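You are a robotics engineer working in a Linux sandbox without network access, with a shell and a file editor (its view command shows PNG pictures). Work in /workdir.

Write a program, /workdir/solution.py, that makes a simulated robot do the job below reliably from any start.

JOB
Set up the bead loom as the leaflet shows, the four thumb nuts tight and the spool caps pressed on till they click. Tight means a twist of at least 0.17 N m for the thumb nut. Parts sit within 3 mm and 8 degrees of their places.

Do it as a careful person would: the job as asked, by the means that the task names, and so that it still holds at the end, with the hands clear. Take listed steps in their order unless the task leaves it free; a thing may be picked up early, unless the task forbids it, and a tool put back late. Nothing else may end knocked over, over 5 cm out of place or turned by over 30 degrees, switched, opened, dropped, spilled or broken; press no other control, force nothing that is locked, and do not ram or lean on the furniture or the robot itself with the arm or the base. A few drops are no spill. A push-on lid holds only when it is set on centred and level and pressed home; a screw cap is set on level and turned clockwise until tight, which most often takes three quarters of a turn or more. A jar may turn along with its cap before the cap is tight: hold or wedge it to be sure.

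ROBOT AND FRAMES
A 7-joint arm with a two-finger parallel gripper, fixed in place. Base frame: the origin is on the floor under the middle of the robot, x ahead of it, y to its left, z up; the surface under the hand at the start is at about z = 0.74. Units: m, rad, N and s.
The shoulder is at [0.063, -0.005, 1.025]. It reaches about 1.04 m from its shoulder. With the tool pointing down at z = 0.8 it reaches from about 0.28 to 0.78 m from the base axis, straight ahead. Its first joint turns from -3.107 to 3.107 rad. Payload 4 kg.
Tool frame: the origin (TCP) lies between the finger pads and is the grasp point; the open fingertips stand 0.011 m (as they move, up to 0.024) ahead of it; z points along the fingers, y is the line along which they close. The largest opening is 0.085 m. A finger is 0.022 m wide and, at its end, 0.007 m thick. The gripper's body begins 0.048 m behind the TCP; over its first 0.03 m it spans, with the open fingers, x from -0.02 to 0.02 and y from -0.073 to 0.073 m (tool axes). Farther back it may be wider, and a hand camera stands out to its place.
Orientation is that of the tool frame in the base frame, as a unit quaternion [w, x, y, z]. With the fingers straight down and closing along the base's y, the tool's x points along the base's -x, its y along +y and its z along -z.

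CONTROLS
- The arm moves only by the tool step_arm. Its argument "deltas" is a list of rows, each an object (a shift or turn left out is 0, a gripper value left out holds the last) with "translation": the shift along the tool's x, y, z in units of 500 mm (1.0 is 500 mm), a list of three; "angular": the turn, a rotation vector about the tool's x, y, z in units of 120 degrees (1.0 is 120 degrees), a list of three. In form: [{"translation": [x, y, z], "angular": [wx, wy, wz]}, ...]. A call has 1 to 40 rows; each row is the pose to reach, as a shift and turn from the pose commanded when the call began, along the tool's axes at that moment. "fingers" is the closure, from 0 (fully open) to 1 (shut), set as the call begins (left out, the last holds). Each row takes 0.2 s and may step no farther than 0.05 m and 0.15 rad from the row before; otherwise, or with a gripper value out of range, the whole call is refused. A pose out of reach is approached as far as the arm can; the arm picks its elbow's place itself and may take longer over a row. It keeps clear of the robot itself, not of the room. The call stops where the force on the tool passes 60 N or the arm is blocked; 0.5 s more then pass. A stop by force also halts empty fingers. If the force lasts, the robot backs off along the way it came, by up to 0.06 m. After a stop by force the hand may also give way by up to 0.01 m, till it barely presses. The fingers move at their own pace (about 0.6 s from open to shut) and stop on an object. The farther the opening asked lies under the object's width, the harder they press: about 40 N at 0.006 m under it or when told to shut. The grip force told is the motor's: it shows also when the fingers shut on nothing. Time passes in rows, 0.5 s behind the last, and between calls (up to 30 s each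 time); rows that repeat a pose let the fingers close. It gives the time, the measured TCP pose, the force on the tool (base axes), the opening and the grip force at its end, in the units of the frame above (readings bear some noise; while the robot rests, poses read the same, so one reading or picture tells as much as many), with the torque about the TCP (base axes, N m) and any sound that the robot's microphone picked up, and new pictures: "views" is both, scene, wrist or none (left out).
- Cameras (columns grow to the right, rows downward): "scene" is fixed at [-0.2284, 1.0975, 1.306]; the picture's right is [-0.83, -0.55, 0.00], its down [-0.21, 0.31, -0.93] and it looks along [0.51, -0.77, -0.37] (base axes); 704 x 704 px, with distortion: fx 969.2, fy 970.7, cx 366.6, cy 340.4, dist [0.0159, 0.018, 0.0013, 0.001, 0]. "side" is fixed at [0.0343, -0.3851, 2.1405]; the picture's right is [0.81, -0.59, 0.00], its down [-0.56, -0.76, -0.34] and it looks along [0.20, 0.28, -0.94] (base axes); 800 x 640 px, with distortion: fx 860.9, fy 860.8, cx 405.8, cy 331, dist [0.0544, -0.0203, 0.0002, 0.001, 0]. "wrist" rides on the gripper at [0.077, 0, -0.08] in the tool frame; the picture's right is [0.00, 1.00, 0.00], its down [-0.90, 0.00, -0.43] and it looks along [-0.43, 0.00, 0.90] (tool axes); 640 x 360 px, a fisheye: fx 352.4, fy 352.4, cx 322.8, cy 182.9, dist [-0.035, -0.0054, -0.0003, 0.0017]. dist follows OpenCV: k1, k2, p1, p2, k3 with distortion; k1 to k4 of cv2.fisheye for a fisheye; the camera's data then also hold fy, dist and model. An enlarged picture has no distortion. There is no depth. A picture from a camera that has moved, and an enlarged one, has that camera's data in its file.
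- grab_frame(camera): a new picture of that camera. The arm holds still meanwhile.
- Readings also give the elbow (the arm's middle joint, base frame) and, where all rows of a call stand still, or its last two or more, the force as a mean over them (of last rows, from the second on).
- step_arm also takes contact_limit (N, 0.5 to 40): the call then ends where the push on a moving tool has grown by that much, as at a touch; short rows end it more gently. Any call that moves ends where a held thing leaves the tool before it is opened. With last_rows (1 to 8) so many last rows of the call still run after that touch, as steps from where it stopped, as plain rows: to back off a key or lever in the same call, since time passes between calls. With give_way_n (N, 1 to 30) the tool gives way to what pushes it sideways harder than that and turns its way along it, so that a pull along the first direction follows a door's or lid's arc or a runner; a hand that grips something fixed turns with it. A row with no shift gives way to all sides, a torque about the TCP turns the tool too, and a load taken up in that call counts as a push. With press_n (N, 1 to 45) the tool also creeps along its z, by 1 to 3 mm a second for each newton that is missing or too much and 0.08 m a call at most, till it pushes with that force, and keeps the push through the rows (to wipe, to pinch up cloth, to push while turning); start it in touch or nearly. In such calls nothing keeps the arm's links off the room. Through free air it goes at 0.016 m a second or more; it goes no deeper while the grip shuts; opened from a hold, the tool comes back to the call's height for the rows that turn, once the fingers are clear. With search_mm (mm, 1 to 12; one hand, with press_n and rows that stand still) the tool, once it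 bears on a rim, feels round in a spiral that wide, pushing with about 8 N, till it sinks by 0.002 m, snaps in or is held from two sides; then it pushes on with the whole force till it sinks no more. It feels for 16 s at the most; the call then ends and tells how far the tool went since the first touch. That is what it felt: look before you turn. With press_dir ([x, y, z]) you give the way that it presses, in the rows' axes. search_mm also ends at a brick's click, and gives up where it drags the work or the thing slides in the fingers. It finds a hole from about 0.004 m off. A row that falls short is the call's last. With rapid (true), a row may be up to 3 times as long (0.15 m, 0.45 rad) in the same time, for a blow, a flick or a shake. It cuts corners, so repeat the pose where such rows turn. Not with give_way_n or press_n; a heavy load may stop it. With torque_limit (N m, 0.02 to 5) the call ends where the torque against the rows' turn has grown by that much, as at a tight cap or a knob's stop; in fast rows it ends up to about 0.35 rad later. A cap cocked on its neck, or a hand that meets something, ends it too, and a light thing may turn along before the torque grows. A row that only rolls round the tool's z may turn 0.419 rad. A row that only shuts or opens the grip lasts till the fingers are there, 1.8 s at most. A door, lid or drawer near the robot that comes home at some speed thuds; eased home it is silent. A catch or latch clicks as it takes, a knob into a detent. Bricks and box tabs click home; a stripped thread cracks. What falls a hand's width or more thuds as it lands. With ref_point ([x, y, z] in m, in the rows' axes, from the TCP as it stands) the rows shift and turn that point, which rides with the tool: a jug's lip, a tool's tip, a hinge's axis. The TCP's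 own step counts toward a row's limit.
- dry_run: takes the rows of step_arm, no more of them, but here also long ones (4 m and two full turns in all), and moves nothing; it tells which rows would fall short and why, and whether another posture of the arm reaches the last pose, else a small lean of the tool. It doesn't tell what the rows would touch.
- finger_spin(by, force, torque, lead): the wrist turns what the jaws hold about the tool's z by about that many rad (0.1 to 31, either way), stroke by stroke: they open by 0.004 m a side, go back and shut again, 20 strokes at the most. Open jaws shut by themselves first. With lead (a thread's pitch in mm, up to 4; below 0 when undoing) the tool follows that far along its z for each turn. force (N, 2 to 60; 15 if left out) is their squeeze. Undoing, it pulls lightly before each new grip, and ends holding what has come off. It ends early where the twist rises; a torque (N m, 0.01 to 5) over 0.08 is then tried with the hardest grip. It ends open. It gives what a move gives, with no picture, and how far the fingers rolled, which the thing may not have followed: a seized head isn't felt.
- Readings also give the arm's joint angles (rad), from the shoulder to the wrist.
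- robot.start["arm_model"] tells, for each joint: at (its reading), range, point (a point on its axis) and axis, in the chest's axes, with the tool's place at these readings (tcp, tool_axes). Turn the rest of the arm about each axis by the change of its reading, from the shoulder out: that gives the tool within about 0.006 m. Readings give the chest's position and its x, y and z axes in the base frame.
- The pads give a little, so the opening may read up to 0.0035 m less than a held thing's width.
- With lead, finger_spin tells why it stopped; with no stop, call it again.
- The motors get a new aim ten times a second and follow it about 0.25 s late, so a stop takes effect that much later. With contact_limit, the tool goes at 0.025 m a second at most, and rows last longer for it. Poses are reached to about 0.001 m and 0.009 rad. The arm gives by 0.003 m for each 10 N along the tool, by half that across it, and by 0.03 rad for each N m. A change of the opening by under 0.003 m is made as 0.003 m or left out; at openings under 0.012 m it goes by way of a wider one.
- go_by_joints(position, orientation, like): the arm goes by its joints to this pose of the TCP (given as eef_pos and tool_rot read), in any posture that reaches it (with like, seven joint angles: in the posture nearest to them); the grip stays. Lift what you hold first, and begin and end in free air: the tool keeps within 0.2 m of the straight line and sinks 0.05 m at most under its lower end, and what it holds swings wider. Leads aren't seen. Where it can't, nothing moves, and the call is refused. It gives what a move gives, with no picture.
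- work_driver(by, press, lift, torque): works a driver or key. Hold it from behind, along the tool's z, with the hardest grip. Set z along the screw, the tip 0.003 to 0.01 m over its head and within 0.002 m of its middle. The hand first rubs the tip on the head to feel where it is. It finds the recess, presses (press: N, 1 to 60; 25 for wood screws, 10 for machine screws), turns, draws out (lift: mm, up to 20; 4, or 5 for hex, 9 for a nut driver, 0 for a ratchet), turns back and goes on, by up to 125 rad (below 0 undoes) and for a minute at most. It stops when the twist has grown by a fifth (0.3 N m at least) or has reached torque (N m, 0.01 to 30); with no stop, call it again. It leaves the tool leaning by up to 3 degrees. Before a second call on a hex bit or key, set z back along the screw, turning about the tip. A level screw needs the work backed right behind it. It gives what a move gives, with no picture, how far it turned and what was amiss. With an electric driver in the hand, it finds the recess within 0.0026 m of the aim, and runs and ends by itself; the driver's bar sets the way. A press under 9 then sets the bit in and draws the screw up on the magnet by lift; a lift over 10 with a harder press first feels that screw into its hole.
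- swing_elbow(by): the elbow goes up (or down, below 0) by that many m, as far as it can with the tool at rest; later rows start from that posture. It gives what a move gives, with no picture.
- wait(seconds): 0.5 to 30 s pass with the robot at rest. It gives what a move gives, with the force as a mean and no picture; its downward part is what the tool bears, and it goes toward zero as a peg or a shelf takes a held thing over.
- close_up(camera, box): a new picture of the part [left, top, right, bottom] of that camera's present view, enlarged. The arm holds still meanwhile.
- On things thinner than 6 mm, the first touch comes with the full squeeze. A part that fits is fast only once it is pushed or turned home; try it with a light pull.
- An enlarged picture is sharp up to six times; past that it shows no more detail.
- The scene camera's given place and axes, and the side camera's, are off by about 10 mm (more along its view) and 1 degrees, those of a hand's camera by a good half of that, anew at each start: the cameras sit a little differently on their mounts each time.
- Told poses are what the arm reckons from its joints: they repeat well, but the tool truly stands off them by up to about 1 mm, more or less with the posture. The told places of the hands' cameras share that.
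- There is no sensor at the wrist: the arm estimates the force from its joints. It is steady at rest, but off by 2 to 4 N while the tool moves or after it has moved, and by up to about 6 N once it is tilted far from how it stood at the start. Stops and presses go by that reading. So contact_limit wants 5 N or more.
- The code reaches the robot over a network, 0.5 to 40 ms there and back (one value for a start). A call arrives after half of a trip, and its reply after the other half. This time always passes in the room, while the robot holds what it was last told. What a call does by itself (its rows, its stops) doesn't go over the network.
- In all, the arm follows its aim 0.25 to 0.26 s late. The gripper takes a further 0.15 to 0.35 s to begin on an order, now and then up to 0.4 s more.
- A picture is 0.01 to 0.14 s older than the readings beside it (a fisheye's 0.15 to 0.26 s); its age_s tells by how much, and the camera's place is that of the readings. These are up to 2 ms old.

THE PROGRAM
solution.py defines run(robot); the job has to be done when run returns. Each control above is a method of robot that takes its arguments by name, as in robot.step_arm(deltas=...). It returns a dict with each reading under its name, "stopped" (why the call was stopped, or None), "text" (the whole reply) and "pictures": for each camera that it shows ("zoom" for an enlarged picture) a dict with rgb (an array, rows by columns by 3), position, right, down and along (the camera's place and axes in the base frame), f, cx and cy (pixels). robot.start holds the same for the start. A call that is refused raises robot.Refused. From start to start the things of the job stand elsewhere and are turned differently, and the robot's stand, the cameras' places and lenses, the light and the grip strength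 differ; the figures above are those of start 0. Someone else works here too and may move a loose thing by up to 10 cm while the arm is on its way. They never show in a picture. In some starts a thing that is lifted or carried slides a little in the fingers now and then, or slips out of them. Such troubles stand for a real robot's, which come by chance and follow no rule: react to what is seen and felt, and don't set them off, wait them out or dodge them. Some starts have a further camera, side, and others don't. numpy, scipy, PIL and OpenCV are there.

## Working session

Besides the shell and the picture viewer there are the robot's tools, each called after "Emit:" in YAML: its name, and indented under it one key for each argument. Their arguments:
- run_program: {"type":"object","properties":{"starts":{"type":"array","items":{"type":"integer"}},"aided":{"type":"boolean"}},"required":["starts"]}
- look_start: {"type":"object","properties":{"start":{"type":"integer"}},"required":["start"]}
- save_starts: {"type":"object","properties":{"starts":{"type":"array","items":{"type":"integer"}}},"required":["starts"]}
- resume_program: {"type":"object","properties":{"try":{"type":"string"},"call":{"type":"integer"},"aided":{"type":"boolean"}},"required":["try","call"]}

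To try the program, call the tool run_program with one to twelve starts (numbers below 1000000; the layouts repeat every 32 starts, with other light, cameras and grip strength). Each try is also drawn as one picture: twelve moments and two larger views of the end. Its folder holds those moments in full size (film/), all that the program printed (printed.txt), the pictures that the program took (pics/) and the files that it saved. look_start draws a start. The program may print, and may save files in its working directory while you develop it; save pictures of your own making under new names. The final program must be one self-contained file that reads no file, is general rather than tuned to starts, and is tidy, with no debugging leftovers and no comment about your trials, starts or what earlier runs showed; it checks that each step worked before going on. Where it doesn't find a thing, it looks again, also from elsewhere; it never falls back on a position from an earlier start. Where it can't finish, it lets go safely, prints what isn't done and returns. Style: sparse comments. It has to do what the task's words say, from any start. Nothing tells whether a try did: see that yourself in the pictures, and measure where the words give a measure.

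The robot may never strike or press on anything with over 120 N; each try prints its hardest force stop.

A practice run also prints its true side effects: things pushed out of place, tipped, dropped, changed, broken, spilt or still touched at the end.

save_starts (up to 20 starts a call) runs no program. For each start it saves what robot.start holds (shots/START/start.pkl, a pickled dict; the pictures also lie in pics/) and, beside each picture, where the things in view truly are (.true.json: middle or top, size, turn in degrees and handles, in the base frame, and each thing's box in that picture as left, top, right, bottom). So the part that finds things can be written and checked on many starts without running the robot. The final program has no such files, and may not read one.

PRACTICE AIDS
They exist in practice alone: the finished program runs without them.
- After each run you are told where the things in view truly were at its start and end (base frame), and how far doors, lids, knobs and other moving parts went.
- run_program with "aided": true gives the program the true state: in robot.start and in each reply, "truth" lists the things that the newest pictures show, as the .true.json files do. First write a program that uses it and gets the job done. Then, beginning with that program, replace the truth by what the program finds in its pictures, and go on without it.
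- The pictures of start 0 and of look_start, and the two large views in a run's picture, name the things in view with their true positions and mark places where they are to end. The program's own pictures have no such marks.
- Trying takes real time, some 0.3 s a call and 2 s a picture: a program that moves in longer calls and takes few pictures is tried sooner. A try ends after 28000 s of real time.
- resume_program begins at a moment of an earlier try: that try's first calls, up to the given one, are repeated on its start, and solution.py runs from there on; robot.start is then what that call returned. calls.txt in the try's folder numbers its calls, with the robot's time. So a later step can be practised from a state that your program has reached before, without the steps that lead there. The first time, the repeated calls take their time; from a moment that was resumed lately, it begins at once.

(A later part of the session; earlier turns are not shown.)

```bash
cd /workdir && cat src/55_plan.py
```

```text
# ---------------------------------------------------------------- choosing grasps, places and ways

def frames(places, rots):
    poses = np.tile(np.eye(4), (len(places), 1, 1))
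    poses[:, :3, :3], poses[:, :3, 3] = rots, places
    return poses


def turns(axis, angles):
    return Rotation.from_rotvec(np.asarray(angles)[:, None] * axis).as_matrix()


def spins(angles, axis=EZ):
    return frames(np.zeros((len(angles), 3)), turns(axis, angles))


def seat_at(x, y, z, rot=None):
    return frame(np.array([x, y, z]) * MM, rot)


class Grip:
    """Two opposite sides of a part: the axis between them, their distance, and where (mm) the pads can bear."""

    def __init__(self, axis, width, x=(0, 0), y=(0, 0), z=(0, 0)):
        self.axis, self.width = axis, width * MM
        flat = sum(low < high for low, high in (x, y, z)) > 1
        self.points = np.array(list(itertools.product(*(spread(*ends, 3 if flat else 1) for ends in (x, y, z))))) * MM


class Handling:
    """How a kind is held and fitted. The first grip is the one for fitting, with the fingertips at tip (mm) in
    the part's frame. travel is the way from the mouth to the seat; the last proud mm of it take screwing or
    pressing. rests tells, for the sides that it can rest on, how many moves it then still needs; it falls onto
    such a side from a lean of up to settles degrees. alike holds the turns that leave it the same."""

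    def __init__(self, seats, travel, grips, tip, rests, settles, alike, approach=-EZ, alongs=(0,), leans=(0,), proud=0):
        self.seats, self.travel, self.proud, self.grips, self.rests = seats, travel * MM, proud * MM, grips, rests
        self.width, self.settles, self.alike = grips[0].width, settles * DEG, alike
        self.variants = list(itertools.product(alongs, (0, 2), leans))
        rot = np.array([np.cross(EY, approach), EY, approach]).T
        self.grasp = frame(np.array(tip) * MM - finger_tip(self.width) * approach, rot)


ROUND = spins(np.arange(0, 360, 5) * DEG)
EITHER_END = np.vstack([ROUND, ROUND @ frame(rot=turn(EX * np.pi))])
ENDS_APART = [(-EZ, 0), (EX, 1), (-EX, 1), (EY, 1), (-EY, 1), (EZ, 2)]
CHEEK_TOP = SLOT_FLOOR + 60


def spool_handling(pin):
    return Handling([seat_at(*pin, BED_TOP + 16)], PIN_TOP - BED_TOP,
                    [Grip(EY, 26.5, z=(-15, 15)), Grip(EZ, 32, (-9, 9), (-9, 9))], (0, 0, -2),
                    ENDS_APART[:5] + [(EZ, 0)], 14, EITHER_END)


def tin_handling(well):
    return Handling([seat_at(*well, WELL_FLOOR + 11)], BED_TOP - WELL_FLOOR,
                    [Grip(EY, 38.2, z=(-10, 10)), Grip(EZ, 22, (-12, 12), (-12, 12))], (0, 0, -3), ENDS_APART, 20, ROUND)


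# In the leaflet's order.
HANDLING = {
    CHEEK: Handling([seat_at(x + 10 * np.sign(x), y, CHEEK_TOP - 30, turn(EZ * np.pi * (x < 0))) for x, y in RODS],
                    ROD_TOP - SLOT_FLOOR,
                    [Grip(EY, 16, x=(-24, 24), z=(-28, 28)), Grip(EX, 52, y=(-7.5, 7.5), z=(-28, 28)),
                     Grip(EZ, 60, (-24, 6), (-7.5, 7.5))], (-4, 0, 8), ENDS_APART, 0, spins([0.0]),
                    alongs=(0, -12, 10), leans=(0, -6, 6, -12, 12)),
    ROLLER: Handling([seat_at(x, 0, CHEEK_TOP - 12, turn(EY * -90 * DEG) @ turn(EX * 90 * DEG)) for x in (-137, 137)], 16,
                     [Grip(EY, 22, z=(-20, 20))], (-6, 0, 0), [(side, 0) for side in (EX, -EX, EY, -EY)], 0, EITHER_END, -EX,
                     alongs=(0, -10, 10)),
    BRIDGE: Handling([seat_at(x, 0, CHEEK_TOP + 6, turn(EZ * 90 * DEG)) for x in (-115, 115)], ROD_TOP - CHEEK_TOP,
                     [Grip(EY, 18, x=(-42, 42), z=(-6, 6)), Grip(EZ, 16, (-24, 24), (-3, 3))], (0, 0, -3),
                     ENDS_APART[:1] + ENDS_APART[3:], 5, spins([0, np.pi]), alongs=(0, -10, 10)),
    NUT: Handling([seat_at(*rod, CHEEK_TOP + 20) for rod in RODS], ROD_TOP - CHEEK_TOP - 12,
                  [Grip(EY, 25.8, z=(-1, 7)), Grip(EZ, 16, (-6, 6), (-6, 6))], (0, 0, -1.8), ENDS_APART, 18, ROUND, proud=5.5),
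    BLACK_SPOOL: spool_handling(PINS[0]),
    WHITE_SPOOL: spool_handling(PINS[1]),
    CAP: Handling([seat_at(*pin, BED_TOP + 39) for pin in PINS], PIN_TOP - BED_TOP - 32,
                  [Grip(EY, 16, z=(-7, 4)), Grip(EZ, 14, (-4.5, 4.5), (-4.5, 4.5))], (0, 0, -3.5), ENDS_APART, 20, ROUND, proud=4),
    TEAL_TIN: tin_handling(WELLS[0]),
    RED_TIN: tin_handling(WELLS[1])}

CLEARANCES = np.array([12, 8, 5]) * MM
RELEASE, FLIGHT = 8 * MM, 80 * MM


class Grasp:
    """pose is the part's pose, and hold the tool's pose in that frame. down is the tool's pose for setting it down."""

    def __init__(self, pose, hold, width, opening, worth, down=None):
        self.pose, self.hold, self.width, self.opening, self.worth, self.down = pose, hold, width, opening, worth, down


def way_out(tools):
    """Upward, but square to the line along which the fingers close."""
    closing = tools[..., :3, 1]
    return unit(EZ - closing * closing[..., 2:])


def raised(tools, ways):
    return frames(tools[:, :3, 3] + ways, tools[:, :3, :3])


def lean_of(tools):
    return np.arccos(np.clip(-tools[..., 2, 2], -1, 1))


class Planner:
    def __init__(self, kinematics, scene, random, without=None):
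        self.kinematics, self.scene, self.random = kinematics, scene, random
        self.space = Space(scene, without)

    def ease(self, tools, rise):
        """How well (0 to 1) the arm reaches the poses and the air above them; below 0 where it doesn't."""
        room = np.minimum(*(self.kinematics.postures(poses)[1] for poses in (tools, raised(tools, rise * EZ))))
        return np.minimum(room - 0.03, 0.3) / 0.3

    def access(self, tools, width):
        """The worth of closing the fingers at each pose (-inf where there's no room), and the opening to come with."""
        worth, openings = np.full(len(tools), -np.inf), np.zeros(len(tools))
        ease = self.ease(tools, 0.07)
        free = np.flatnonzero(ease > 0)
        free = free[self.space.room(tools[free], hand_points(width)) > 0]
        for clearance in CLEARANCES:
            points = hand_points(width + clearance)
            room = np.min([self.space.room(raised(tools[free], rise * way_out(tools[free])), points) for rise in (0, 0.015, 0.04)], 0)
            value = np.where(room > 0, np.minimum(room, 4 * MM) / (3 * MM) + clearance / (5 * MM) + ease[free], -np.inf)
            openings[free[value > worth[free]]] = width + clearance
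            worth[free] = np.maximum(worth[free], value)
        return worth - (lean_of(tools) / (50 * DEG)) ** 2, openings

    def seating(self, kind, seats, hold):
        """The best of the seats for a part that is held so: worth, seat, and the part's pose in the bed's frame."""
        handling, best = HANDLING[kind], (-np.inf, None, None)
        for seat in seats:
            poses = seat @ handling.alike
            tools = self.scene.bed @ poses @ hold
            leans = lean_of(tools)
            poses, tools = (array[leans < min(leans.min() + 2 * DEG, 30 * DEG)] for array in (poses, tools))
            if len(tools):
                room = self.space.room(tools, hand_points(handling.width + RELEASE))
                ease = self.ease(tools, handling.travel + 0.02)
                joints = self.kinematics.postures(tools)[0]
                worth = np.minimum(room, 10 * MM) / (5 * MM) + ease - 0.15 * np.abs(joints[:, 6])
                worth[(room < -MM) | (ease < 0)] = -np.inf
                if worth.max() > best[0]:
                    best = worth.max(), seat, poses[worth.argmax()]
        return best

    def fitting_grasp(self, thing, seats):
        """A grasp with which the part can go straight to one of the seats, or None."""
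        handling, best = HANDLING[thing.kind], None
        poses = thing.pose @ handling.alike
        for side, (along, back, lean) in itertools.product((0, np.pi), handling.variants):
            hold = handling.grasp @ frame(np.array([along, 0, -back]) * MM, turn(EY * lean * DEG) @ turn(EZ * side))
            tools = poses @ hold
            worth, openings = self.access(tools, handling.width)
            worth += self.seating(thing.kind, seats, hold)[0] - 0.05 * abs(along) - 0.4 * back - 0.08 * abs(lean)
            worth -= 0.15 * np.abs(self.kinematics.postures(tools)[0][:, 6]) + 3 * np.abs(tools[:, 2, 1])
            worth[lean_of(tools) > 45 * DEG] = -np.inf
            k = np.argmax(worth + 0.05 * self.random.random(len(worth)))
            if worth[k] > (best.worth if best else -np.inf):
                best = Grasp(poses[k], hold, handling.width, openings[k], worth[k])
        return best

    def holds(self, thing, grip, count):
        """Random ways to take the part by that grip: the part's poses, the tool's in them, and how well they hold."""
        random, axis = self.random, thing.pose[:3, 2]
        yaws = random.uniform(0, 2 * np.pi, count) * thing.kind.turned
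        if thing.kind.turned and abs(axis[2]) < 0.99:
            yaws[::2] = np.arctan2(thing.pose[2, 1], thing.pose[2, 0])
        poses = thing.pose @ spins(yaws)
        closing, down = grip.axis * random.choice([-1, 1], (count, 1)), -poses[:, 2, :3]
        down = unit(down - closing * dot(down, closing)[:, None])
        lean = random.uniform(-62, 62, (count, 1)) * DEG
        z = down * np.cos(lean) + np.cross(closing, down) * np.sin(lean)
        x = np.cross(closing, z)
        tips = random.choice(grip.points, count) + (x * random.uniform(-9, 9, (count, 1)) + z * random.uniform(0, 14, (count, 1))) * MM
        depth = dot(tips, z)[:, None] - z @ grip.points.T
        inside = np.minimum(11 * MM - np.abs(x @ grip.points.T - dot(tips, x)[:, None]), np.minimum(depth, 37 * MM - depth))
        bearing = np.clip(inside / (4 * MM), 0, 1).sum(1)
        sunk, aside = (dot(tips, axis)[:, None] - axis @ thing.shape.rims.T for axis in (z, x))
        in_palm = (sunk > np.where(np.abs(aside) < 25 * MM, 38 * MM, 95 * MM)).any(1)
        keep = (bearing > 2.5) & (np.abs(dot(closing, poses[:, 2, :3])) < 0.6) & ~in_palm
        holds = frames(tips - finger_tip(grip.width) * z, np.stack([x, closing, z], -1))
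        worth = 2.5 * np.minimum(bearing, 8) / 8 - norm(tips - 8 * MM * z) / 0.04 - 3 * np.abs(dot(closing, poses[:, 2, :3]))
        return poses[keep], holds[keep], worth[keep]

    def landings(self, thing, holds, width):
        """For each hold, the best way to set the part down: worth, pitch, the TCP's height and the moves left."""
        handling, hand = HANDLING[thing.kind], hand_points(width)
        best = np.tile([-np.inf, 0, 0, 0], (len(holds), 1))
        for (side, moves), share in itertools.product(handling.rests, (0, 0.5, 1)):
            down = side @ holds[:, :3, :3]
            upright = np.arctan2(-down[:, 0], down[:, 2])
            pitch = upright - np.sign(upright) * np.minimum(np.abs(upright), share * handling.settles)
            fits = np.flatnonzero((np.abs(down[:, 1]) < 0.04) & (pitch > -46 * DEG) & (pitch < 60 * DEG))
            pitch = pitch[fits]
            down = np.stack([-np.sin(pitch), 0 * pitch, np.cos(pitch)], -1)
            inward = (holds[fits, :3, :3] @ down[..., None])[..., 0]
            part = (inward @ thing.shape.rims.T).max(1) - dot(inward, holds[fits, :3, 3])
            drop = np.maximum((down @ hand[:, :3].T + hand[:, 3]).max(1) + 0.3 * MM - part, 0)
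            worth = -12 * moves - drop / (1.5 * MM) - 1.5 * share ** 2 - (pitch / (50 * DEG)) ** 2
            better = (worth > best[fits, 0]) & (drop < (1 * MM if thing.kind is CHEEK else 5 * MM))
            best[fits[better]] = np.stack([worth, pitch, part + drop, moves + 0 * pitch], -1)[better]
        return best

    def spot(self, thing, hold, width, pitch, height, moves):
        """The tool's pose for setting the part down in a free place, or None."""
        random, count, scene = self.random, 6000, self.scene
        radius, azimuth = random.uniform(0.36, 0.7, count), random.uniform(-75, 75, count) * DEG
        places = np.stack([radius * np.cos(azimuth), radius * np.sin(azimuth), 0 * radius], -1)
        floors = scene.floor[cells_of(places[:, None] + (thing.shape.radius + 12 * MM) * ROUND[::6, :3, 0])]
        places[:, 2] = TABLE + floors.max(1)
        free = self.space.gap(places + 1.5 * MM * EZ) - thing.shape.radius
        keep = (np.ptp(floors, axis=1) == 0) & (free > 10 * MM) & (places[:, 0] > scene.front + 0.07) & (np.abs(places[:, 1]) < 0.6)
        places, free = np.repeat(places[keep][:600], 4, 0), np.repeat(free[keep][:600], 4)
        rots = turns(EZ, random.uniform(0, 2 * np.pi, len(places))) @ pointing(0, pitch)
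        tools = frames(places - (rots @ inv(hold)[:3, 3]) * [1, 1, 0] + (height + 0.2 * MM) * EZ, rots)
        room, ease = self.space.room(tools, hand_points(width + RELEASE)), self.ease(tools, 0.07)
        worth = np.minimum(free, 0.05) / 0.015 + np.minimum(room, 0.02) / 0.01 + 2 * ease - norm(places - thing.place) / 0.25
        worth += np.minimum(places[:, 0] - scene.front, 0.15) / 0.08
        top = (rots @ hold[2, :3]) * [1, 1, 0] * (moves == 1)
        after = frames(places + 0.04 * EZ, turns(EZ, np.arctan2(-top[:, 1], -top[:, 0])) @ pointing(0, 45 * DEG * (moves == 1)))
        worth += 2 * self.ease(after, 0.07) + np.minimum(self.space.room(after, hand_points(width + RELEASE)), 0.01) / 0.005
        worth[(room < 2 * MM) | (ease < 0)] = -np.inf
        return tools[worth.argmax()] if np.isfinite(worth).any() else None

    def moving_grasp(self, thing):
        """A grasp with which the part can be set down elsewhere, as near to upright as it can get, or None."""
        options = []
        for grip in HANDLING[thing.kind].grips:
            poses, holds, worth = self.holds(thing, grip, 12000)
            landings = self.landings(thing, holds, grip.width)
            access, openings = self.access(poses @ holds, grip.width)
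            worth += access + landings[:, 0]
            options += [(Grasp(poses[k], holds[k], grip.width, openings[k], worth[k]), landings[k, 1:])
                        for k in np.argsort(-worth)[:6] if np.isfinite(worth[k])]
        for grasp, landing in sorted(options, key=lambda option: -option[0].worth):
            grasp.down = self.spot(thing, grasp.hold, grasp.width, *landing)
            if grasp.down is not None:
                return grasp
        return None

    def uprights(self, place, opening):
        """Tool poses all round, straight down at a place, and which of them have room."""
        yaws = np.arctan2(place[1], place[0]) + np.linspace(2.4, -2.4, 49)
        tools = frames(np.tile(place, (len(yaws), 1)), turns(EZ, yaws) @ pointing(0))
        return tools, (self.space.room(tools, hand_points(opening)) > MM) & (self.ease(tools, 0.03) > 0)

    def vantages(self, arm, target, earlier, points):
        """Tool poses, the best first, from which the camera sees the target from a new side."""
        random, count = self.random, 5000
        azimuth = np.arctan2(target[1], target[0])
        leans = random.normal(size=(count, 3)) * [6, 4, 0] - EY * random.uniform(0, 45, (count, 1)) * (random.random((count, 1)) < 0.5)
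        rots = turn(EZ * azimuth) @ turns(leans * DEG, np.ones(count)) @ turns(EZ, random.uniform(-np.pi, np.pi, count)) @ pointing(0)
        local = unit(np.stack([random.uniform(-0.55, 0.55, count), random.uniform(-0.3, 0, count), np.ones(count)], -1))
        sights, distance = (rots @ arm.eye[:3, :3] @ local[..., None])[..., 0], random.uniform(0.17, 0.36, count)
        eyes = target - sights * distance[:, None]
        tools = frames(eyes - rots @ arm.eye[:3, 3], rots)
        joints, ease = self.kinematics.postures(tools)[0], self.ease(tools, 0.01)
        rows = np.maximum(norm(tools[:, :3, 3] - arm.tool[:3, 3]) / ROW_SHIFT, np.abs(joints - arm.joints)[:, 4:].max(1) / ROW_TURN)
        cost = 0.2 * rows + distance / 0.025 - ease + 3 * np.abs(np.arccos(-sights[:, 2]) - 30 * DEG)
        keep = (ease > 0.1) & (sights[:, 2] < -0.6)
        for view in earlier:
            keep &= sights @ unit(target - view.pose[:3, 3]) < np.cos(38 * DEG)
        order = np.flatnonzero(keep)[np.argsort(cost[keep])]
        for k in order[self.space.room(tools[order], points, 0.02) > 0.015]:
            yield tools[k], eyes[k]

    def route(self, arm, goal, points):
        """Rows that bring the tool to the goal clear of everything, even of a part that has been moved, or None."""
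        kinematics = self.kinematics
        first, last = arm.ends(goal)
        margins = [min(0.012, self.space.room(pose[None], points)[0] - 2 * MM) for pose in (arm.aim, goal)]
        bottoms = np.array([apply(pose, points[:, :3])[:, 2].min() for pose in (arm.aim, goal)])
        for lift, radius in [(None, None)] + sorted(itertools.product((0, 0.03, 0.06, 0.1, 0.15, 0.22, 0.3), (1.0, 0.75, 0.65, 0.55)),
                                                    key=lambda way: way[0] + 0.1 * (1 - way[1])):
            stops = [first, last]
            if lift is not None:
                stops[1:1] = [np.r_[min(end[0], radius), end[1], max(first[2], last[2]) + lift, end[3:]] for end in stops]
            legs = [(a, b) for a, b in zip(stops, stops[1:]) if norm(a - b) > 1e-6] or [(first, last)]
            fine = np.array([pose for a, b in legs for pose in kinematics.rows_between(a, b, 0.4)])
            off = np.array([norm((fine[:, :3, 3] - end[:3, 3]) * [1, 1, 0]) + norm(fine[:, :3, 0] - end[:3, 0]) * 0.1 for end in (arm.aim, goal)])
            needed = np.minimum(np.min(np.array(margins)[:, None] + 0.3 * off, 0), 0.012)
            lowest = fine[:, 2, 3] + (points[:, :3] @ fine[:, 2, :3].T).min(0)
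            high = lowest >= np.minimum(np.min(bottoms[:, None] + 0.4 * off, 0) - 4 * MM, TABLE + FLIGHT)
            if high.all() and (self.space.room(fine, points, np.minimum(0.5 * off.min(0), 0.02)) >= needed).all():
                rows = [pose for a, b in legs for pose in kinematics.rows_between(a, b)]
                if kinematics.trace(arm.joints, rows) is not None:
                    return rows
        return None
```

```bash
cd /workdir && cat src/60_job.py; cat dev/trace.py; cat dev/sub.py
```

```text
# ---------------------------------------------------------------- the job

SURVEY_HEIGHT = 1.10
SQUEEZE = 7 * MM
PITCH, THREAD = 1 * MM, 6.2 * 2 * np.pi
BALL = np.array(list(itertools.product((-1, 1), repeat=3))) * 0.75
SLIDES = list(itertools.product(np.arange(-9, 10, 3) * MM, np.arange(-8, 13, 4) * MM, np.arange(-24, 25, 8) * DEG))


class Trouble(Exception):
    """Something isn't as expected, so the table has to be looked over again."""


class Job:
    def __init__(self, robot):
        self.arm = Arm(robot)
        self.random = np.random.default_rng(0)
        self.scene = self.held = None
        self.calibrated = False
        self.planners = {}

    # ------------------------------------------------------------ moving

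    def planner(self, without=None):
        scene = self.scene
        key = b''.join(pose.round(3).tobytes() for _, pose in scene.solids(without=without))
        if key not in self.planners:
            self.planners = dict(list(self.planners.items())[-3:])
            self.planners[key] = Planner(self.arm.kinematics, scene, self.random, without)
        return self.planners[key]

    def outline(self, opening=None):
        """Points of the hand and of what it holds."""
        points = [hand_points(width) for width in (self.arm.opening, opening) if width is not None]
        if self.held:
            rims = apply(self.held.pose, self.held.shape.rims)
            points.append(np.c_[rims, np.full(len(rims), MM)])
        return np.vstack(points)

    def grips(self, width):
        return -4 * MM < self.arm.opening - width < 2 * MM

    def check_hold(self):
        if self.held and ('left the tool' in self.arm.reading['text'] or not self.grips(self.held.width)):
            self.arm.set_opening(self.held.width - SQUEEZE)
            if self.arm.opening < self.held.width - 4 * MM:
                name, self.held = self.held.kind.name, None
                raise Trouble(f'the {name} slipped out of the fingers')

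    def try_going(self, goal, opening=None):
        arm = self.arm
        if abs(arm.joints[2]) > 0.6:
            arm.call('swing_elbow', by=0.3)
        rows = self.planner().route(arm, goal, self.outline(opening))
        if rows is None:
            return False
        arrived = arm.follow(rows, 2, **({} if opening is None else dict(fingers=closure(opening))))
        self.check_hold()
        if not arrived:
            raise Trouble('a move fell short')
        return True

    def go(self, goal, opening=None):
        if not self.try_going(goal, opening):
            raise Trouble('no free way')

    def feel_down(self, goal, limit=6):
        """Goes gently toward the goal. Tells how far above it the tool ends."""
        self.arm.line(goal, 0.005, contact_limit=limit)
        return self.arm.tool[2, 3] - goal[2, 3]

    def back_off(self, by=0.05):
        self.arm.line(shifted(self.arm.aim, by * way_out(self.arm.aim)), 0.015)

    def let_go(self):
        """Opens the fingers and leaves the part where it is."""
        arm, held = self.arm, self.held
        arm.rest()
        thing = Thing(held.kind, arm.tool @ held.pose)
        arm.set_opening(min(arm.opening + RELEASE, FULL_OPENING))
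        self.scene.loose.append(thing)
        self.held = None
        self.back_off()
        return thing

    # ------------------------------------------------------------ looking

    def sweep(self, shift):
        arm, views = self.arm, []
        for yaw, azimuths in ((90, np.linspace(62, -40, 6)), (-90, np.linspace(-62, 40, 6))):
            for azimuth in azimuths:
                goal = arm.kinematics.pose_at([0.52 + shift, azimuth * DEG, SURVEY_HEIGHT, 0, 0, yaw * DEG])
                if not views and self.scene:
                    self.go(goal, FULL_OPENING)
                elif not views:
                    arm.line(shifted(arm.aim, (SURVEY_HEIGHT - arm.aim[2, 3]) * EZ), fingers=0.0)
                arm.follow(arm.kinematics.rows_between(*arm.ends(goal)), 2)
                views += [arm.close_up(box) for box in ([70, 0, 330, 260], [316, 0, 576, 260])]
        return views

    def circle_bed(self):
        arm, views = self.arm, []
        middle = self.scene.bed[:3, 3] + 0.03 * EZ
        for yaw, slant in ((-2.7, 35), (-1.5, 5), (-1.5, 38), (0.0, 0), (1.5, 38), (2.7, 5)):
            for distance in (0.36, 0.42):
                goal = arm.viewpoint(middle, distance, np.arctan2(middle[1], middle[0]) + yaw, slant * DEG)
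                clear = self.planner().space.room(goal[None], self.outline(), 0.04)[0] > 0.04
                if clear and arm.kinematics.postures(goal)[1] > 0.03 and self.try_going(goal):
                    views += [arm.close_up(box) for box in ([90, 0, 340, 250], [306, 0, 556, 250])]
                    break
        return views

    def survey(self, shift=0.0):
        """Looks the whole table over."""
        wide = self.sweep(shift)
        scene, before = Scene(wide), self.scene
        scene.find_table(wide)
        rough = scene.find_bed(wide)
        if self.calibrated:
            scene.bed, scene.fitted = before.bed, before.fitted
            poses = [before.bed] + [rough @ half for half in spins([0, np.pi]) if rough is not None]
            scene.follow_bed(poses, wide, [10, 10, 7, 5, 4, 3, 2, 1.5, 1])
        elif rough is None:
            raise Trouble('the bed is not in sight')
        else:
            scene.bed = rough
        scene.find_leaflet(wide)
        self.scene, self.planners = scene, {}
        views = wide + self.circle_bed()
        if self.calibrated:
            self.track_bed(views)
        elif not scene.settle_bed(scene.bed, views):
            raise Trouble('the bed is not clear to see')
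        self.calibrated = True
        scene.find_table(wide)
        scene.find_leaflet(wide)
        scene.find_mats(wide)
        scene.find_clutter(wide)
        self.find_seated(views)
        scene.find_parts(views)
        scene.find_clutter(wide)
        self.planners = {}

    def find_seated(self, views):
        """Looks for parts that sit in seats which aren't yet known to be taken."""
        scene, kind = self.scene, self.next_kind()
        scene.read(views, scene.things)
        for seat in self.open_seats(kind) if kind else []:
            thing = scene.confirm(kind, [shifted(scene.bed @ seat, rise * MM * EZ) for rise in (0, 2.5, 5)], views, scene.solids())
            if thing:
                scene.loose.append(thing)

    def views_around(self, thing):
        """Close pictures of a thing from two sides."""
        views, others = [], self.scene.solids(thing.place, thing)
        marks = thing.place + 0.5 * thing.shape.radius * BALL * [1, 1, 0.3]
        for _ in range(2):
            vantages = self.planner().vantages(self.arm, thing.place, views, self.outline())
            for tool, eye in itertools.islice(vantages, 200):
                hidden = np.any([shape.hides(apply(inv(pose), eye), apply(inv(pose), marks), 0) for shape, pose in others], 0)
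                if hidden.mean() < 0.3 and self.try_going(tool):
                    views.append(self.arm.look(thing.place + (thing.shape.radius + 22 * MM) * BALL))
                    break
        self.scene.read(views, [other for other in self.scene.things if other is not thing])
        return views

    def inspect(self, thing):
        """Finds a loose thing anew from close by."""
        scene, views = self.scene, self.views_around(thing)
        others, found = scene.solids(thing.place, thing), None
        if scene.on_bed(thing.place):
            found = scene.confirm(thing.kind, [thing.pose], views, others)
        found = (found or scene.recognise(thing.kind, thing.place, views, others, thing.pose)
                 or best_of(scene.candidates(thing.kind, views, thing)))
        if found is None:
            raise Trouble(f'the {thing.kind.name} is not where it was')
        thing.pose, thing.support = found.pose, found.support
        if scene.on_bed(thing.place):
            self.track_bed(views)

    def see_held(self):
        """Finds how the part lies between the fingers, where it may have slid."""
        held, shape = self.held, self.held.shape
        self.arm.rest()
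        self.check_hold()
        view = self.arm.look(apply(self.arm.tool @ held.pose, shape.rims * (1 + 8 * MM / shape.radius)))
        tool, others = view.tool, self.scene.solids(view.tool[:3, 3])
        firm = looseness(np.array([2, 0.3, 1]) * MM, [0.008, 0.06, 0.008], tool[:3, :3])

        def fitted(pose, reaches):
            pose = fit(shape, pose, [view], reaches, firm, others)
            return edge_support(shape, pose, [view], others)[0], pose

        found = [fitted(tool @ held.pose, [1.5, 1, 0.7, 0.5, 0.35, 0.3])]
        if found[0][0] < 0.72:
            pad = frame(0.015 * EZ)
            rough = [fitted(tool @ pad @ frame([x, 0, z], turn(EY * pitch)) @ inv(pad) @ held.pose, [2, 1.3, 0.8]) for x, z, pitch in SLIDES]
            for _, pose in sorted(rough, key=lambda pair: -pair[0])[:5]:
                support, pose = fitted(pose, [1, 0.7, 0.5, 0.35, 0.3])
                found.append((support - 0.04, pose))
        held.support, pose = max(found, key=lambda pair: pair[0])
        if held.support < 0.42:
            raise Trouble(f'the {held.kind.name} is not clear to see in the fingers')
        held.pose = inv(tool) @ pose

    def track_bed(self, views):
        if not self.scene.follow_bed([self.scene.bed], views, [3, 2, 1.5, 1, 0.6, 0.4, 0.3]):
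            raise Trouble('the bed is not where it was')

    # ------------------------------------------------------------ handling

    def pick(self, thing, grasp):
        arm, scene, shape = self.arm, self.scene, thing.shape
        way = way_out(grasp.pose @ grasp.hold)
        self.go(shifted(grasp.pose @ grasp.hold, 0.05 * way), grasp.opening)
        view = arm.look(thing.place + (shape.radius + 12 * MM) * BALL)
        others = scene.solids(thing.place, thing)
        pose = fit(shape, grasp.pose, [view], [2, 1.5, 1, 0.7, 0.5], looseness([1.5 * MM, 1.5 * MM, 0.6 * MM], 0.01), others)
        if edge_support(shape, pose, [view], others)[0] < 0.6 * thing.support:
            return False
        goal = pose @ grasp.hold
        arm.line(shifted(goal, 0.04 * way))
        if self.feel_down(goal) < 2.5 * MM:
            arm.set_opening(grasp.width - SQUEEZE)
            if self.grips(grasp.width):
                scene.loose.remove(thing)
                self.held = Held(thing.kind, inv(grasp.hold), grasp.width)
                self.held.pose[::2, 3] = (inv(arm.tool) @ pose)[::2, 3]
                rods = TABLE + (ROD_TOP + 10) * MM - apply(pose, shape.rims)[:, 2].min()
                self.back_off(max(0.05, rods * scene.on_bed(thing.place)))
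                return True
            arm.set_opening(grasp.opening)
        self.back_off()
        return False

    def set_down(self):
        """Sets the held part down in a free place, as near to upright as it can get."""
        arm, held = self.arm, self.held
        thing, hold = Thing(held.kind, arm.tool @ held.pose), inv(held.pose)
        worth, *landing = self.planner().landings(thing, hold[None], held.width)[0]
        if not np.isfinite(worth):
            landing = 0.0, self.outline()[:, 2].max(), 0
        goal = self.planner().spot(thing, hold, held.width, *landing)
        if goal is None:
            raise Trouble('there is no free place')
        self.go(shifted(goal, 0.03 * EZ))
        arm.rest()
        self.feel_down(goal)
        self.let_go()

    def line_up(self, seats):
        """Brings the held part over the best of the seats. Gives its pose there, in the bed's frame."""
        arm, held, handling = self.arm, self.held, HANDLING[self.held.kind]
        _, _, target = self.planner().seating(held.kind, seats, inv(held.pose))
        if target is None:
            raise Trouble('no seat is in reach')
        mouth = shifted(self.scene.bed @ target @ inv(held.pose), handling.travel * EZ)
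        for rise in np.arange(0.02, 0.12, 0.01):
            stops = np.array([shifted(mouth, rise * EZ + side * mouth[:3, 1]) for side in (0.025, 0, -0.025)])
            if (self.planner().space.room(stops, self.outline(), 0.012) > 0.006).all():
                break
        sides = sorted(stops[::2], key=lambda stop: norm(stop[:3, 3] - arm.tool[:3, 3]))
        around = self.scene.bed[:3, 3] * EZ + mouth[:3, 3] * [1, 1, 0] + [0.1, 0.1, 0.06] * BALL + 0.06 * EZ
        self.go(sides[0])
        views = [arm.look(around, [(held.shape, held.pose)])]
        arm.line(sides[1], settle=2)
        views.append(arm.look(around, [(held.shape, held.pose)]))
        self.see_held()
        self.track_bed(views)
        _, _, target = self.planner().seating(held.kind, [target], inv(held.pose))
        if target is None:
            raise Trouble(f'the {held.kind.name} has slid too far in the fingers')
        mouth = shifted(self.scene.bed @ target @ inv(held.pose), handling.travel * EZ)
        arm.line(shifted(mouth, rise * EZ))
        self.feel_down(shifted(mouth, 4 * MM * EZ))
        arm.place_exactly(shifted(mouth, 4 * MM * EZ))
        return target

    def jiggle(self, pivot, radius):
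        """Works the held part to and fro under a light push."""
        arm = self.arm
        start, lever = arm.aim, frame(pivot)
        phases = np.linspace(0, 4 * np.pi, 21)
        circles = [lever @ frame([size * np.cos(phase), size * np.sin(phase), -2.5 * MM], turn(EZ * 2 * DEG * np.sin(1.5 * phase)))
                   for phase, size in zip(phases, radius * np.sin(phases / 4) ** 2)]
        arm.follow([circle @ inv(lever) @ start for circle in circles], 1)

    def slide_home(self, target):
        """Lowers the held part into its seat. True if it got there."""
        arm, held, handling = self.arm, self.held, HANDLING[self.held.kind]
        home, above = shifted(self.scene.bed @ target, handling.proud * EZ), arm.aim
        left = (above @ held.pose)[2, 3] - home[2, 3]
        for _ in range(4):
            way = [left]
            while way[-1] > -1.5 * MM:
                careful = way[-1] < 7 * MM or way[-1] > handling.travel - handling.proud - 3 * MM
                way.append(way[-1] - (1.5 * MM if careful else 5 * MM))
            start = frame([*above[:2, 3], arm.aim[2, 3]], above[:3, :3])
            arm.follow([shifted(start, (z - left) * EZ) for z in way[1:] or way], contact_limit=8)
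            self.see_held()
            before, left = left, (arm.tool @ held.pose)[2, 3] - home[2, 3]
            at_mouth = left > handling.travel - handling.proud - 2 * MM
            if left < 2 * MM:
                return True
            if at_mouth and before - left < MM:
                return False
            self.jiggle(apply(home, [-10 * MM * (held.kind is CHEEK), 0, 0]), 2.5 * MM if at_mouth else 1.2 * MM)
            arm.rest()
            left = (arm.tool @ held.pose)[2, 3] - home[2, 3]
        return False

    def fit_held(self, seats):
        for _ in range(3):
            target = self.line_up(seats)
            if self.slide_home(target):
                return self.inspect(self.let_go())
            self.lift_clear()
        raise Trouble(f'the {self.held.kind.name} does not go in')

    def lift_clear(self):
        """Lifts the hand, and what it holds, above the rods."""
        arm = self.arm
        lowest = apply(arm.tool, self.outline()[:, :3])[:, 2].min()
        arm.line(shifted(arm.aim, max(TABLE + (ROD_TOP + 15) * MM - lowest, 0.01) * EZ), 0.015)

    # ------------------------------------------------------------ securing

    def tighten(self, nut, seat):
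        """Runs the nut down its rod, stroke by stroke, and turns it tight."""
        arm, handling = self.arm, HANDLING[NUT]
        opening, lowest = handling.width + 10 * MM, (self.scene.bed @ seat @ handling.grasp)[2, 3]
        tools, free = self.planner(nut).uprights(np.r_[nut.place[:2], lowest], opening)
        first, last = longest_run(free, 30)
        start, stroke = tools[first], 0.1 * (last - first)
        if stroke < 0.5:
            raise Trouble('there is no room to turn the nut')
        height = np.clip(nut.place[2] - (self.scene.bed @ seat)[2, 3], 0, handling.proud)
        self.go(shifted(start, 0.03 * EZ), opening)
        arm.rest()
        self.feel_down(shifted(start, height * EZ))
        turned = 0.0
        while turned < THREAD:
            arm.rest()
            arm.line(shifted(start, max(height - turned * PITCH / (2 * np.pi), 0) * EZ), settle=1)
            arm.set_opening(0.0)
            got = arm.roll(stroke, PITCH * stroke / (2 * np.pi), torque_limit=0.3)
            arm.set_opening(opening)
            arm.roll(-got)
            turned += got
            if self.hook(turned, got, stroke): break
        self.back_off()

    def press(self, cap, seat):
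        """Presses the cap down with the shut fingertips till it clicks."""
        arm = self.arm
        top = cap.place + (cap.shape.high[2] + finger_tip(0.0)) * EZ
        tools, free = self.planner(cap).uprights(top - HANDLING[CAP].proud * EZ, 0.0)
        if not free.any():
            raise Trouble('there is no room to press the cap')
        goal = shifted(tools[longest_run(free, 0)[0]], HANDLING[CAP].proud * EZ)
        self.go(shifted(goal, 0.02 * EZ), 0.0)
        arm.place_exactly(shifted(goal, 0.006 * EZ))
        self.feel_down(shifted(goal, -2 * MM * EZ))
        clicks = arm.clicks
        for force in (15, 25, 35, 45):
            arm.call('step_arm', deltas=[{}] * 10, press_n=force)
            if arm.clicks > clicks:
                break
        self.back_off(0.07)
        arm.rest()

    # ------------------------------------------------------------ the order of things

    def open_seats(self, kind):
        taken = [pose[:3, 3] for other, pose in self.scene.fitted if other is kind]
        return [seat for seat in HANDLING[kind].seats if all(norm(seat[:3, 3] - place) > 0.02 for place in taken)]

    def next_kind(self):
        return next((kind for kind in HANDLING if self.open_seats(kind)), None)

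    def sits_in(self, thing, seat):
        handling = HANDLING[thing.kind]
        off = inv(self.scene.bed) @ thing.pose
        shift = off[:3, 3] - seat[:3, 3]
        shift[2] -= np.clip(shift[2], 0, handling.proud)
        alike = np.einsum('kij,ij->k', (seat @ handling.alike)[:, :3, :3], off[:3, :3]).max()
        return norm(shift) < 2.3 * MM and alike > 1 + 2 * np.cos(6 * DEG)

    def best_grasp(self, things, seats):
        for plan in (lambda thing: self.planner(thing).fitting_grasp(thing, seats), lambda thing: self.planner(thing).moving_grasp(thing)):
            options = [(thing, grasp) for thing in things for grasp in [plan(thing)] if grasp]
            if options:
                return max(options, key=lambda option: option[1].worth)
        return None, None

    def advance(self, kind):
        """Brings one part of that kind a step nearer to being fitted."""
        scene, seats = self.scene, self.open_seats(kind)
        things = [thing for thing in scene.loose if thing.kind is kind]
        for thing, seat in itertools.product(things, seats):
            if self.sits_in(thing, seat):
                if HANDLING[kind].proud:
                    (self.tighten if kind is NUT else self.press)(thing, seat)
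                scene.loose.remove(thing)
                scene.fitted.append((kind, seat))
                return
        if not things:
            raise Trouble(f'no {kind.name} is in sight')
        thing = self.best_grasp(things, seats)[0] or things[0]
        self.inspect(thing)
        grasp = self.best_grasp([thing], seats)[1]
        if grasp is None:
            raise Trouble(f'the {kind.name} cannot be grasped')
        if self.pick(thing, grasp):
            if grasp.down is None:
                self.fit_held(seats)
            else:
                self.see_held()
                self.set_down()

    def hook(self, *a): return False

    def work(self):
        self.survey()
        while self.next_kind():
            self.advance(self.next_kind())


def longest_run(free, most):
    """The ends of the longest run of free places, cut down to that length, and as near to the middle as can be."""
    runs = [(first, last) for first in range(len(free)) for last in range(first, min(first + most + 1, len(free)))
            if free[first:last + 1].all()]
    return max(runs, key=lambda run: (run[1] - run[0], -abs(sum(run) + 1 - len(free))), default=(0, 0))


def run(robot):
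    Job(robot).work()


# ---- dev tracing (not in the final file)
import pickle, time, os, sys, traceback
LOG = open('log.txt', 'w')
class Proxy:
    def __init__(s, robot): s._r = robot; s.n = 0; s.start = robot.start; s.Refused = robot.Refused; s.t = 0; s.truth = None
    def __getattr__(s, name):
        f = getattr(s._r, name)
        def call(**k):
            s.n += 1; r = f(**k); s.t = r.get('t', s.t); s.truth = r.get('truth', s.truth)
            if name not in ('close_up', 'dry_run'):
                extra = [l for l in r['text'].split('\n') if not l.startswith(('t:', 'eef_pos', 'tool_rot', 'contact_force', 'wrist_torque', 'opening', 'finger_force', 'joint', 'elbow', 'chest', 'mean', 'truth'))]
                if extra and any(extra): log('   !', name, ' | '.join(extra)[:260], 'F', r.get('contact_force'), 'w', r.get('opening'))
            return r
        return call
P = None
def f3(v): return '(' + ' '.join('%.1f' % x for x in np.ravel(v)) + ')'
def log(*a): print('%d %.0f' % (P.n, P.t), *a, file=LOG, flush=True)
def delta(a, b, axes=np.eye(3)):
    t = twist_between(a, b); return f3(axes.T @ t[:3] * 1e3) + f3(axes.T @ t[3:] / DEG)
def overlay(name, shape, pose, views, others=()):
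    ims = []
    for v in views[:3]:
        im = v.rgb[..., ::-1].copy(); m = match_edges(v, shape, pose, .5 * MM, others)
        if m is not None:
            for p, c, o in zip(m['pixels'], m['clear'], m['offsets']):
                cv2.circle(im, tuple(p.round().astype(int).tolist()), 1, (0, 255, 0) if c > .5 and abs(o) < max(.35 * MM, m['pixel']) else (0, 0, 255), -1)
        ims.append(cv2.resize(im, (480, 480), interpolation=cv2.INTER_AREA))
    if ims: cv2.imwrite('o%04d_%s.jpg' % (P.n, name), np.hstack(ims))
LAST = []
def wrap_method(cls, name, after, before=lambda *a, **k: None):
    if not hasattr(cls, name): return
    f = getattr(cls, name)
    def g(*a, **k):
        b = before(*a, **k)
        try: r = f(*a, **k)
        except Exception as e:
            if not getattr(e, 'logged', 0): log('XX', name, repr(e)); e.logged = 1
            raise
        after(b, r, *a, **k); return r
    setattr(cls, name, g)
def tilt(p): return round(np.arccos(np.clip(p[2, 2], -1, 1)) / DEG)
def keep_view(b, r, *a, **k): LAST.append(r); del LAST[:-4]
wrap_method(Arm, 'close_up', keep_view)
def a_inspect(b, r, job, thing):
    S = job.scene; extra = ''
    if S.on_bed(thing.place):
        off = inv(S.bed) @ thing.pose; seat = min(HANDLING[thing.kind].seats, key=lambda s: norm(s[:3, 3] - off[:3, 3]))
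        extra = 'SEAT %s %s' % (f3((off - seat)[:3, 3] * 1e3), job.sits_in(thing, seat))
    log('inspect', thing.kind.name, f3(thing.place * 1e3), 'tilt', tilt(thing.pose), 'moved', f3((thing.place - b[:3, 3]) * 1e3), 'sup %.2f' % thing.support, extra)
    overlay('inspect', thing.shape, thing.pose, LAST[-2:], S.solids(thing.place, thing))
wrap_method(Job, 'inspect', a_inspect, lambda job, thing: thing.pose.copy())
wrap_method(Job, 'jiggle', lambda b, r, job, p, rad: log('jiggle', rad, 'sank %.1f' % ((b - job.arm.tool[2, 3]) * 1e3), job.arm.force), lambda job, *a: job.arm.tool[2, 3])
wrap_method(Job, 'set_down', lambda b, r, job: log('set down', f3(job.scene.loose[-1].place * 1e3), 'tilt', tilt(job.scene.loose[-1].pose), 'lean %.0f' % (lean_of(job.arm.tool) / DEG)))
wrap_method(Arm, 'roll', lambda b, r, arm, by, *a, **k: by > 0 and log('roll %.2f of %.2f' % (r, by), 'z %.1f' % (arm.tool[2, 3] * 1e3), 'q', f3(arm.joints[[1, 2, 6]]), 'F', arm.force, 'T', arm.reading['wrist_torque'][2], arm.reading['finger_force']))
wrap_method(Scene, 'confirm', lambda b, r, s, kind, *a: r and log('confirm', kind.name, 'sup %.2f col %.2f' % (r.support, r.colours / r.shape.radius ** 2)))
def a_pick(b, r, job, thing, g):
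    log('pick', r, 'lean %.0f' % (lean_of(g.pose @ g.hold) / DEG), 'down' if g.down is not None else 'fit', 'w %.1f/%.1f' % (job.arm.opening * 1e3, g.width * 1e3), 'F', job.arm.reading['finger_force'], 'q3 %.2f' % job.arm.joints[2])
    if not r: overlay('pick', thing.shape, g.pose, LAST[-1:])
wrap_method(Job, 'pick', a_pick)
def a_held(b, r, job):
    log('held', delta(b, job.held.pose), 'sup %.2f' % job.held.support); overlay('held', job.held.shape, LAST[-1].tool @ job.held.pose, LAST[-1:])
wrap_method(Job, 'see_held', a_held, lambda job: job.held.pose.copy())
def a_bed(b, r, job, views):
    o = job.scene.solids()[:-1]
    log('bed', delta(b, job.scene.bed), 'sup %.2f' % edge_support(BED_SHAPE, job.scene.bed, views, o)[0]); overlay('bed', BED_SHAPE, job.scene.bed, views, o)
wrap_method(Job, 'track_bed', a_bed, lambda job, views: job.scene.bed.copy())
def a_slide(b, r, job, target, *a):
    log('slide', r, 'off', delta(job.scene.bed @ target @ inv(job.held.pose), job.arm.tool, job.arm.tool[:3, :3]), 'F', f3(job.arm.force - b))
wrap_method(Job, 'slide_home', a_slide, lambda job, *a: job.arm.force)
def a_survey(b, r, job, *a):
    log('survey n', len(job.scene.loose), 'fix', delta(np.eye(4), job.arm.fix), 'bed', f3(job.scene.bed[:3, 3] * 1e3)); checkpoint(job)
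wrap_method(Job, 'survey', a_survey)
def checkpoint(job):
    s = job.scene; a = job.arm
    d = dict(scene={k: v for k, v in s.__dict__.items() if k not in ('evidence', 'loose', 'fitted', 'mats')}, loose=[(t.kind.name, t.pose) for t in s.loose], sups=[t.support for t in s.loose],
             fitted=[(k.name, p) for k, p in s.fitted], arm={k: v for k, v in a.__dict__.items() if k not in ('robot', 'reading', 'kinematics')}, kin=a.kinematics.__dict__,
             held=job.held and (job.held.kind.name, job.held.pose, job.held.width))
    import zlib
    open('state%04d.pkl' % P.n, 'wb').write(zlib.compress(pickle.dumps(d), 1))
wrap_method(Job, 'advance', lambda b, r, job, kind: (log('-- done', kind.name, len(job.scene.fitted)), checkpoint(job)))
def restore(robot, path):
    import zlib
    d = pickle.loads(zlib.decompress(open(path, 'rb').read())); K = {k.name: k for k in KINDS}
    kin = Kinematics.__new__(Kinematics); kin.__dict__ = d['kin']
    arm = Arm.__new__(Arm); arm.__dict__ = dict(d['arm'], robot=robot, reading=robot.start, kinematics=kin)
    old = Arm.__init__, Arm.__new__
    Arm.__init__ = lambda self, robot: self.__dict__.update(arm.__dict__); job = Job(robot); Arm.__init__ = old[0]
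    s = Scene.__new__(Scene); s.__dict__ = dict(d['scene'], evidence=evidence_table(), mats=[], loose=[Thing(K[n], p) for n, p in d['loose']], fitted=[(K[n], p) for n, p in d['fitted']])
    for t, v in zip(s.loose, d.get('sups', [])): t.support = v
    job.scene = s; job.held = d['held'] and Held(K[d['held'][0]], *d['held'][1:]); job.calibrated = True; job.arm.clicks = 0
    return job
real_run = run
def run(robot):
    global P
    P = Proxy(robot); t0 = time.process_time()
    try: experiment(P)
    except Exception: log(traceback.format_exc()); print(traceback.format_exc()[-400:])
    log('cpu %.0f' % (time.process_time() - t0))
def experiment(robot): real_run(robot)
def sub(path, old, new, count=1):
    path = '/workdir/' + path
    s = open(path).read(); assert old in s, (path, old); open(path, 'w').write(s.replace(old, new, count))
def between(path, start, end, new):
    path = '/workdir/' + path
    s = open(path).read(); a = s.index(start); b = s.index(end, a) if end else len(s); open(path, 'w').write(s[:a] + new + s[b:])
```

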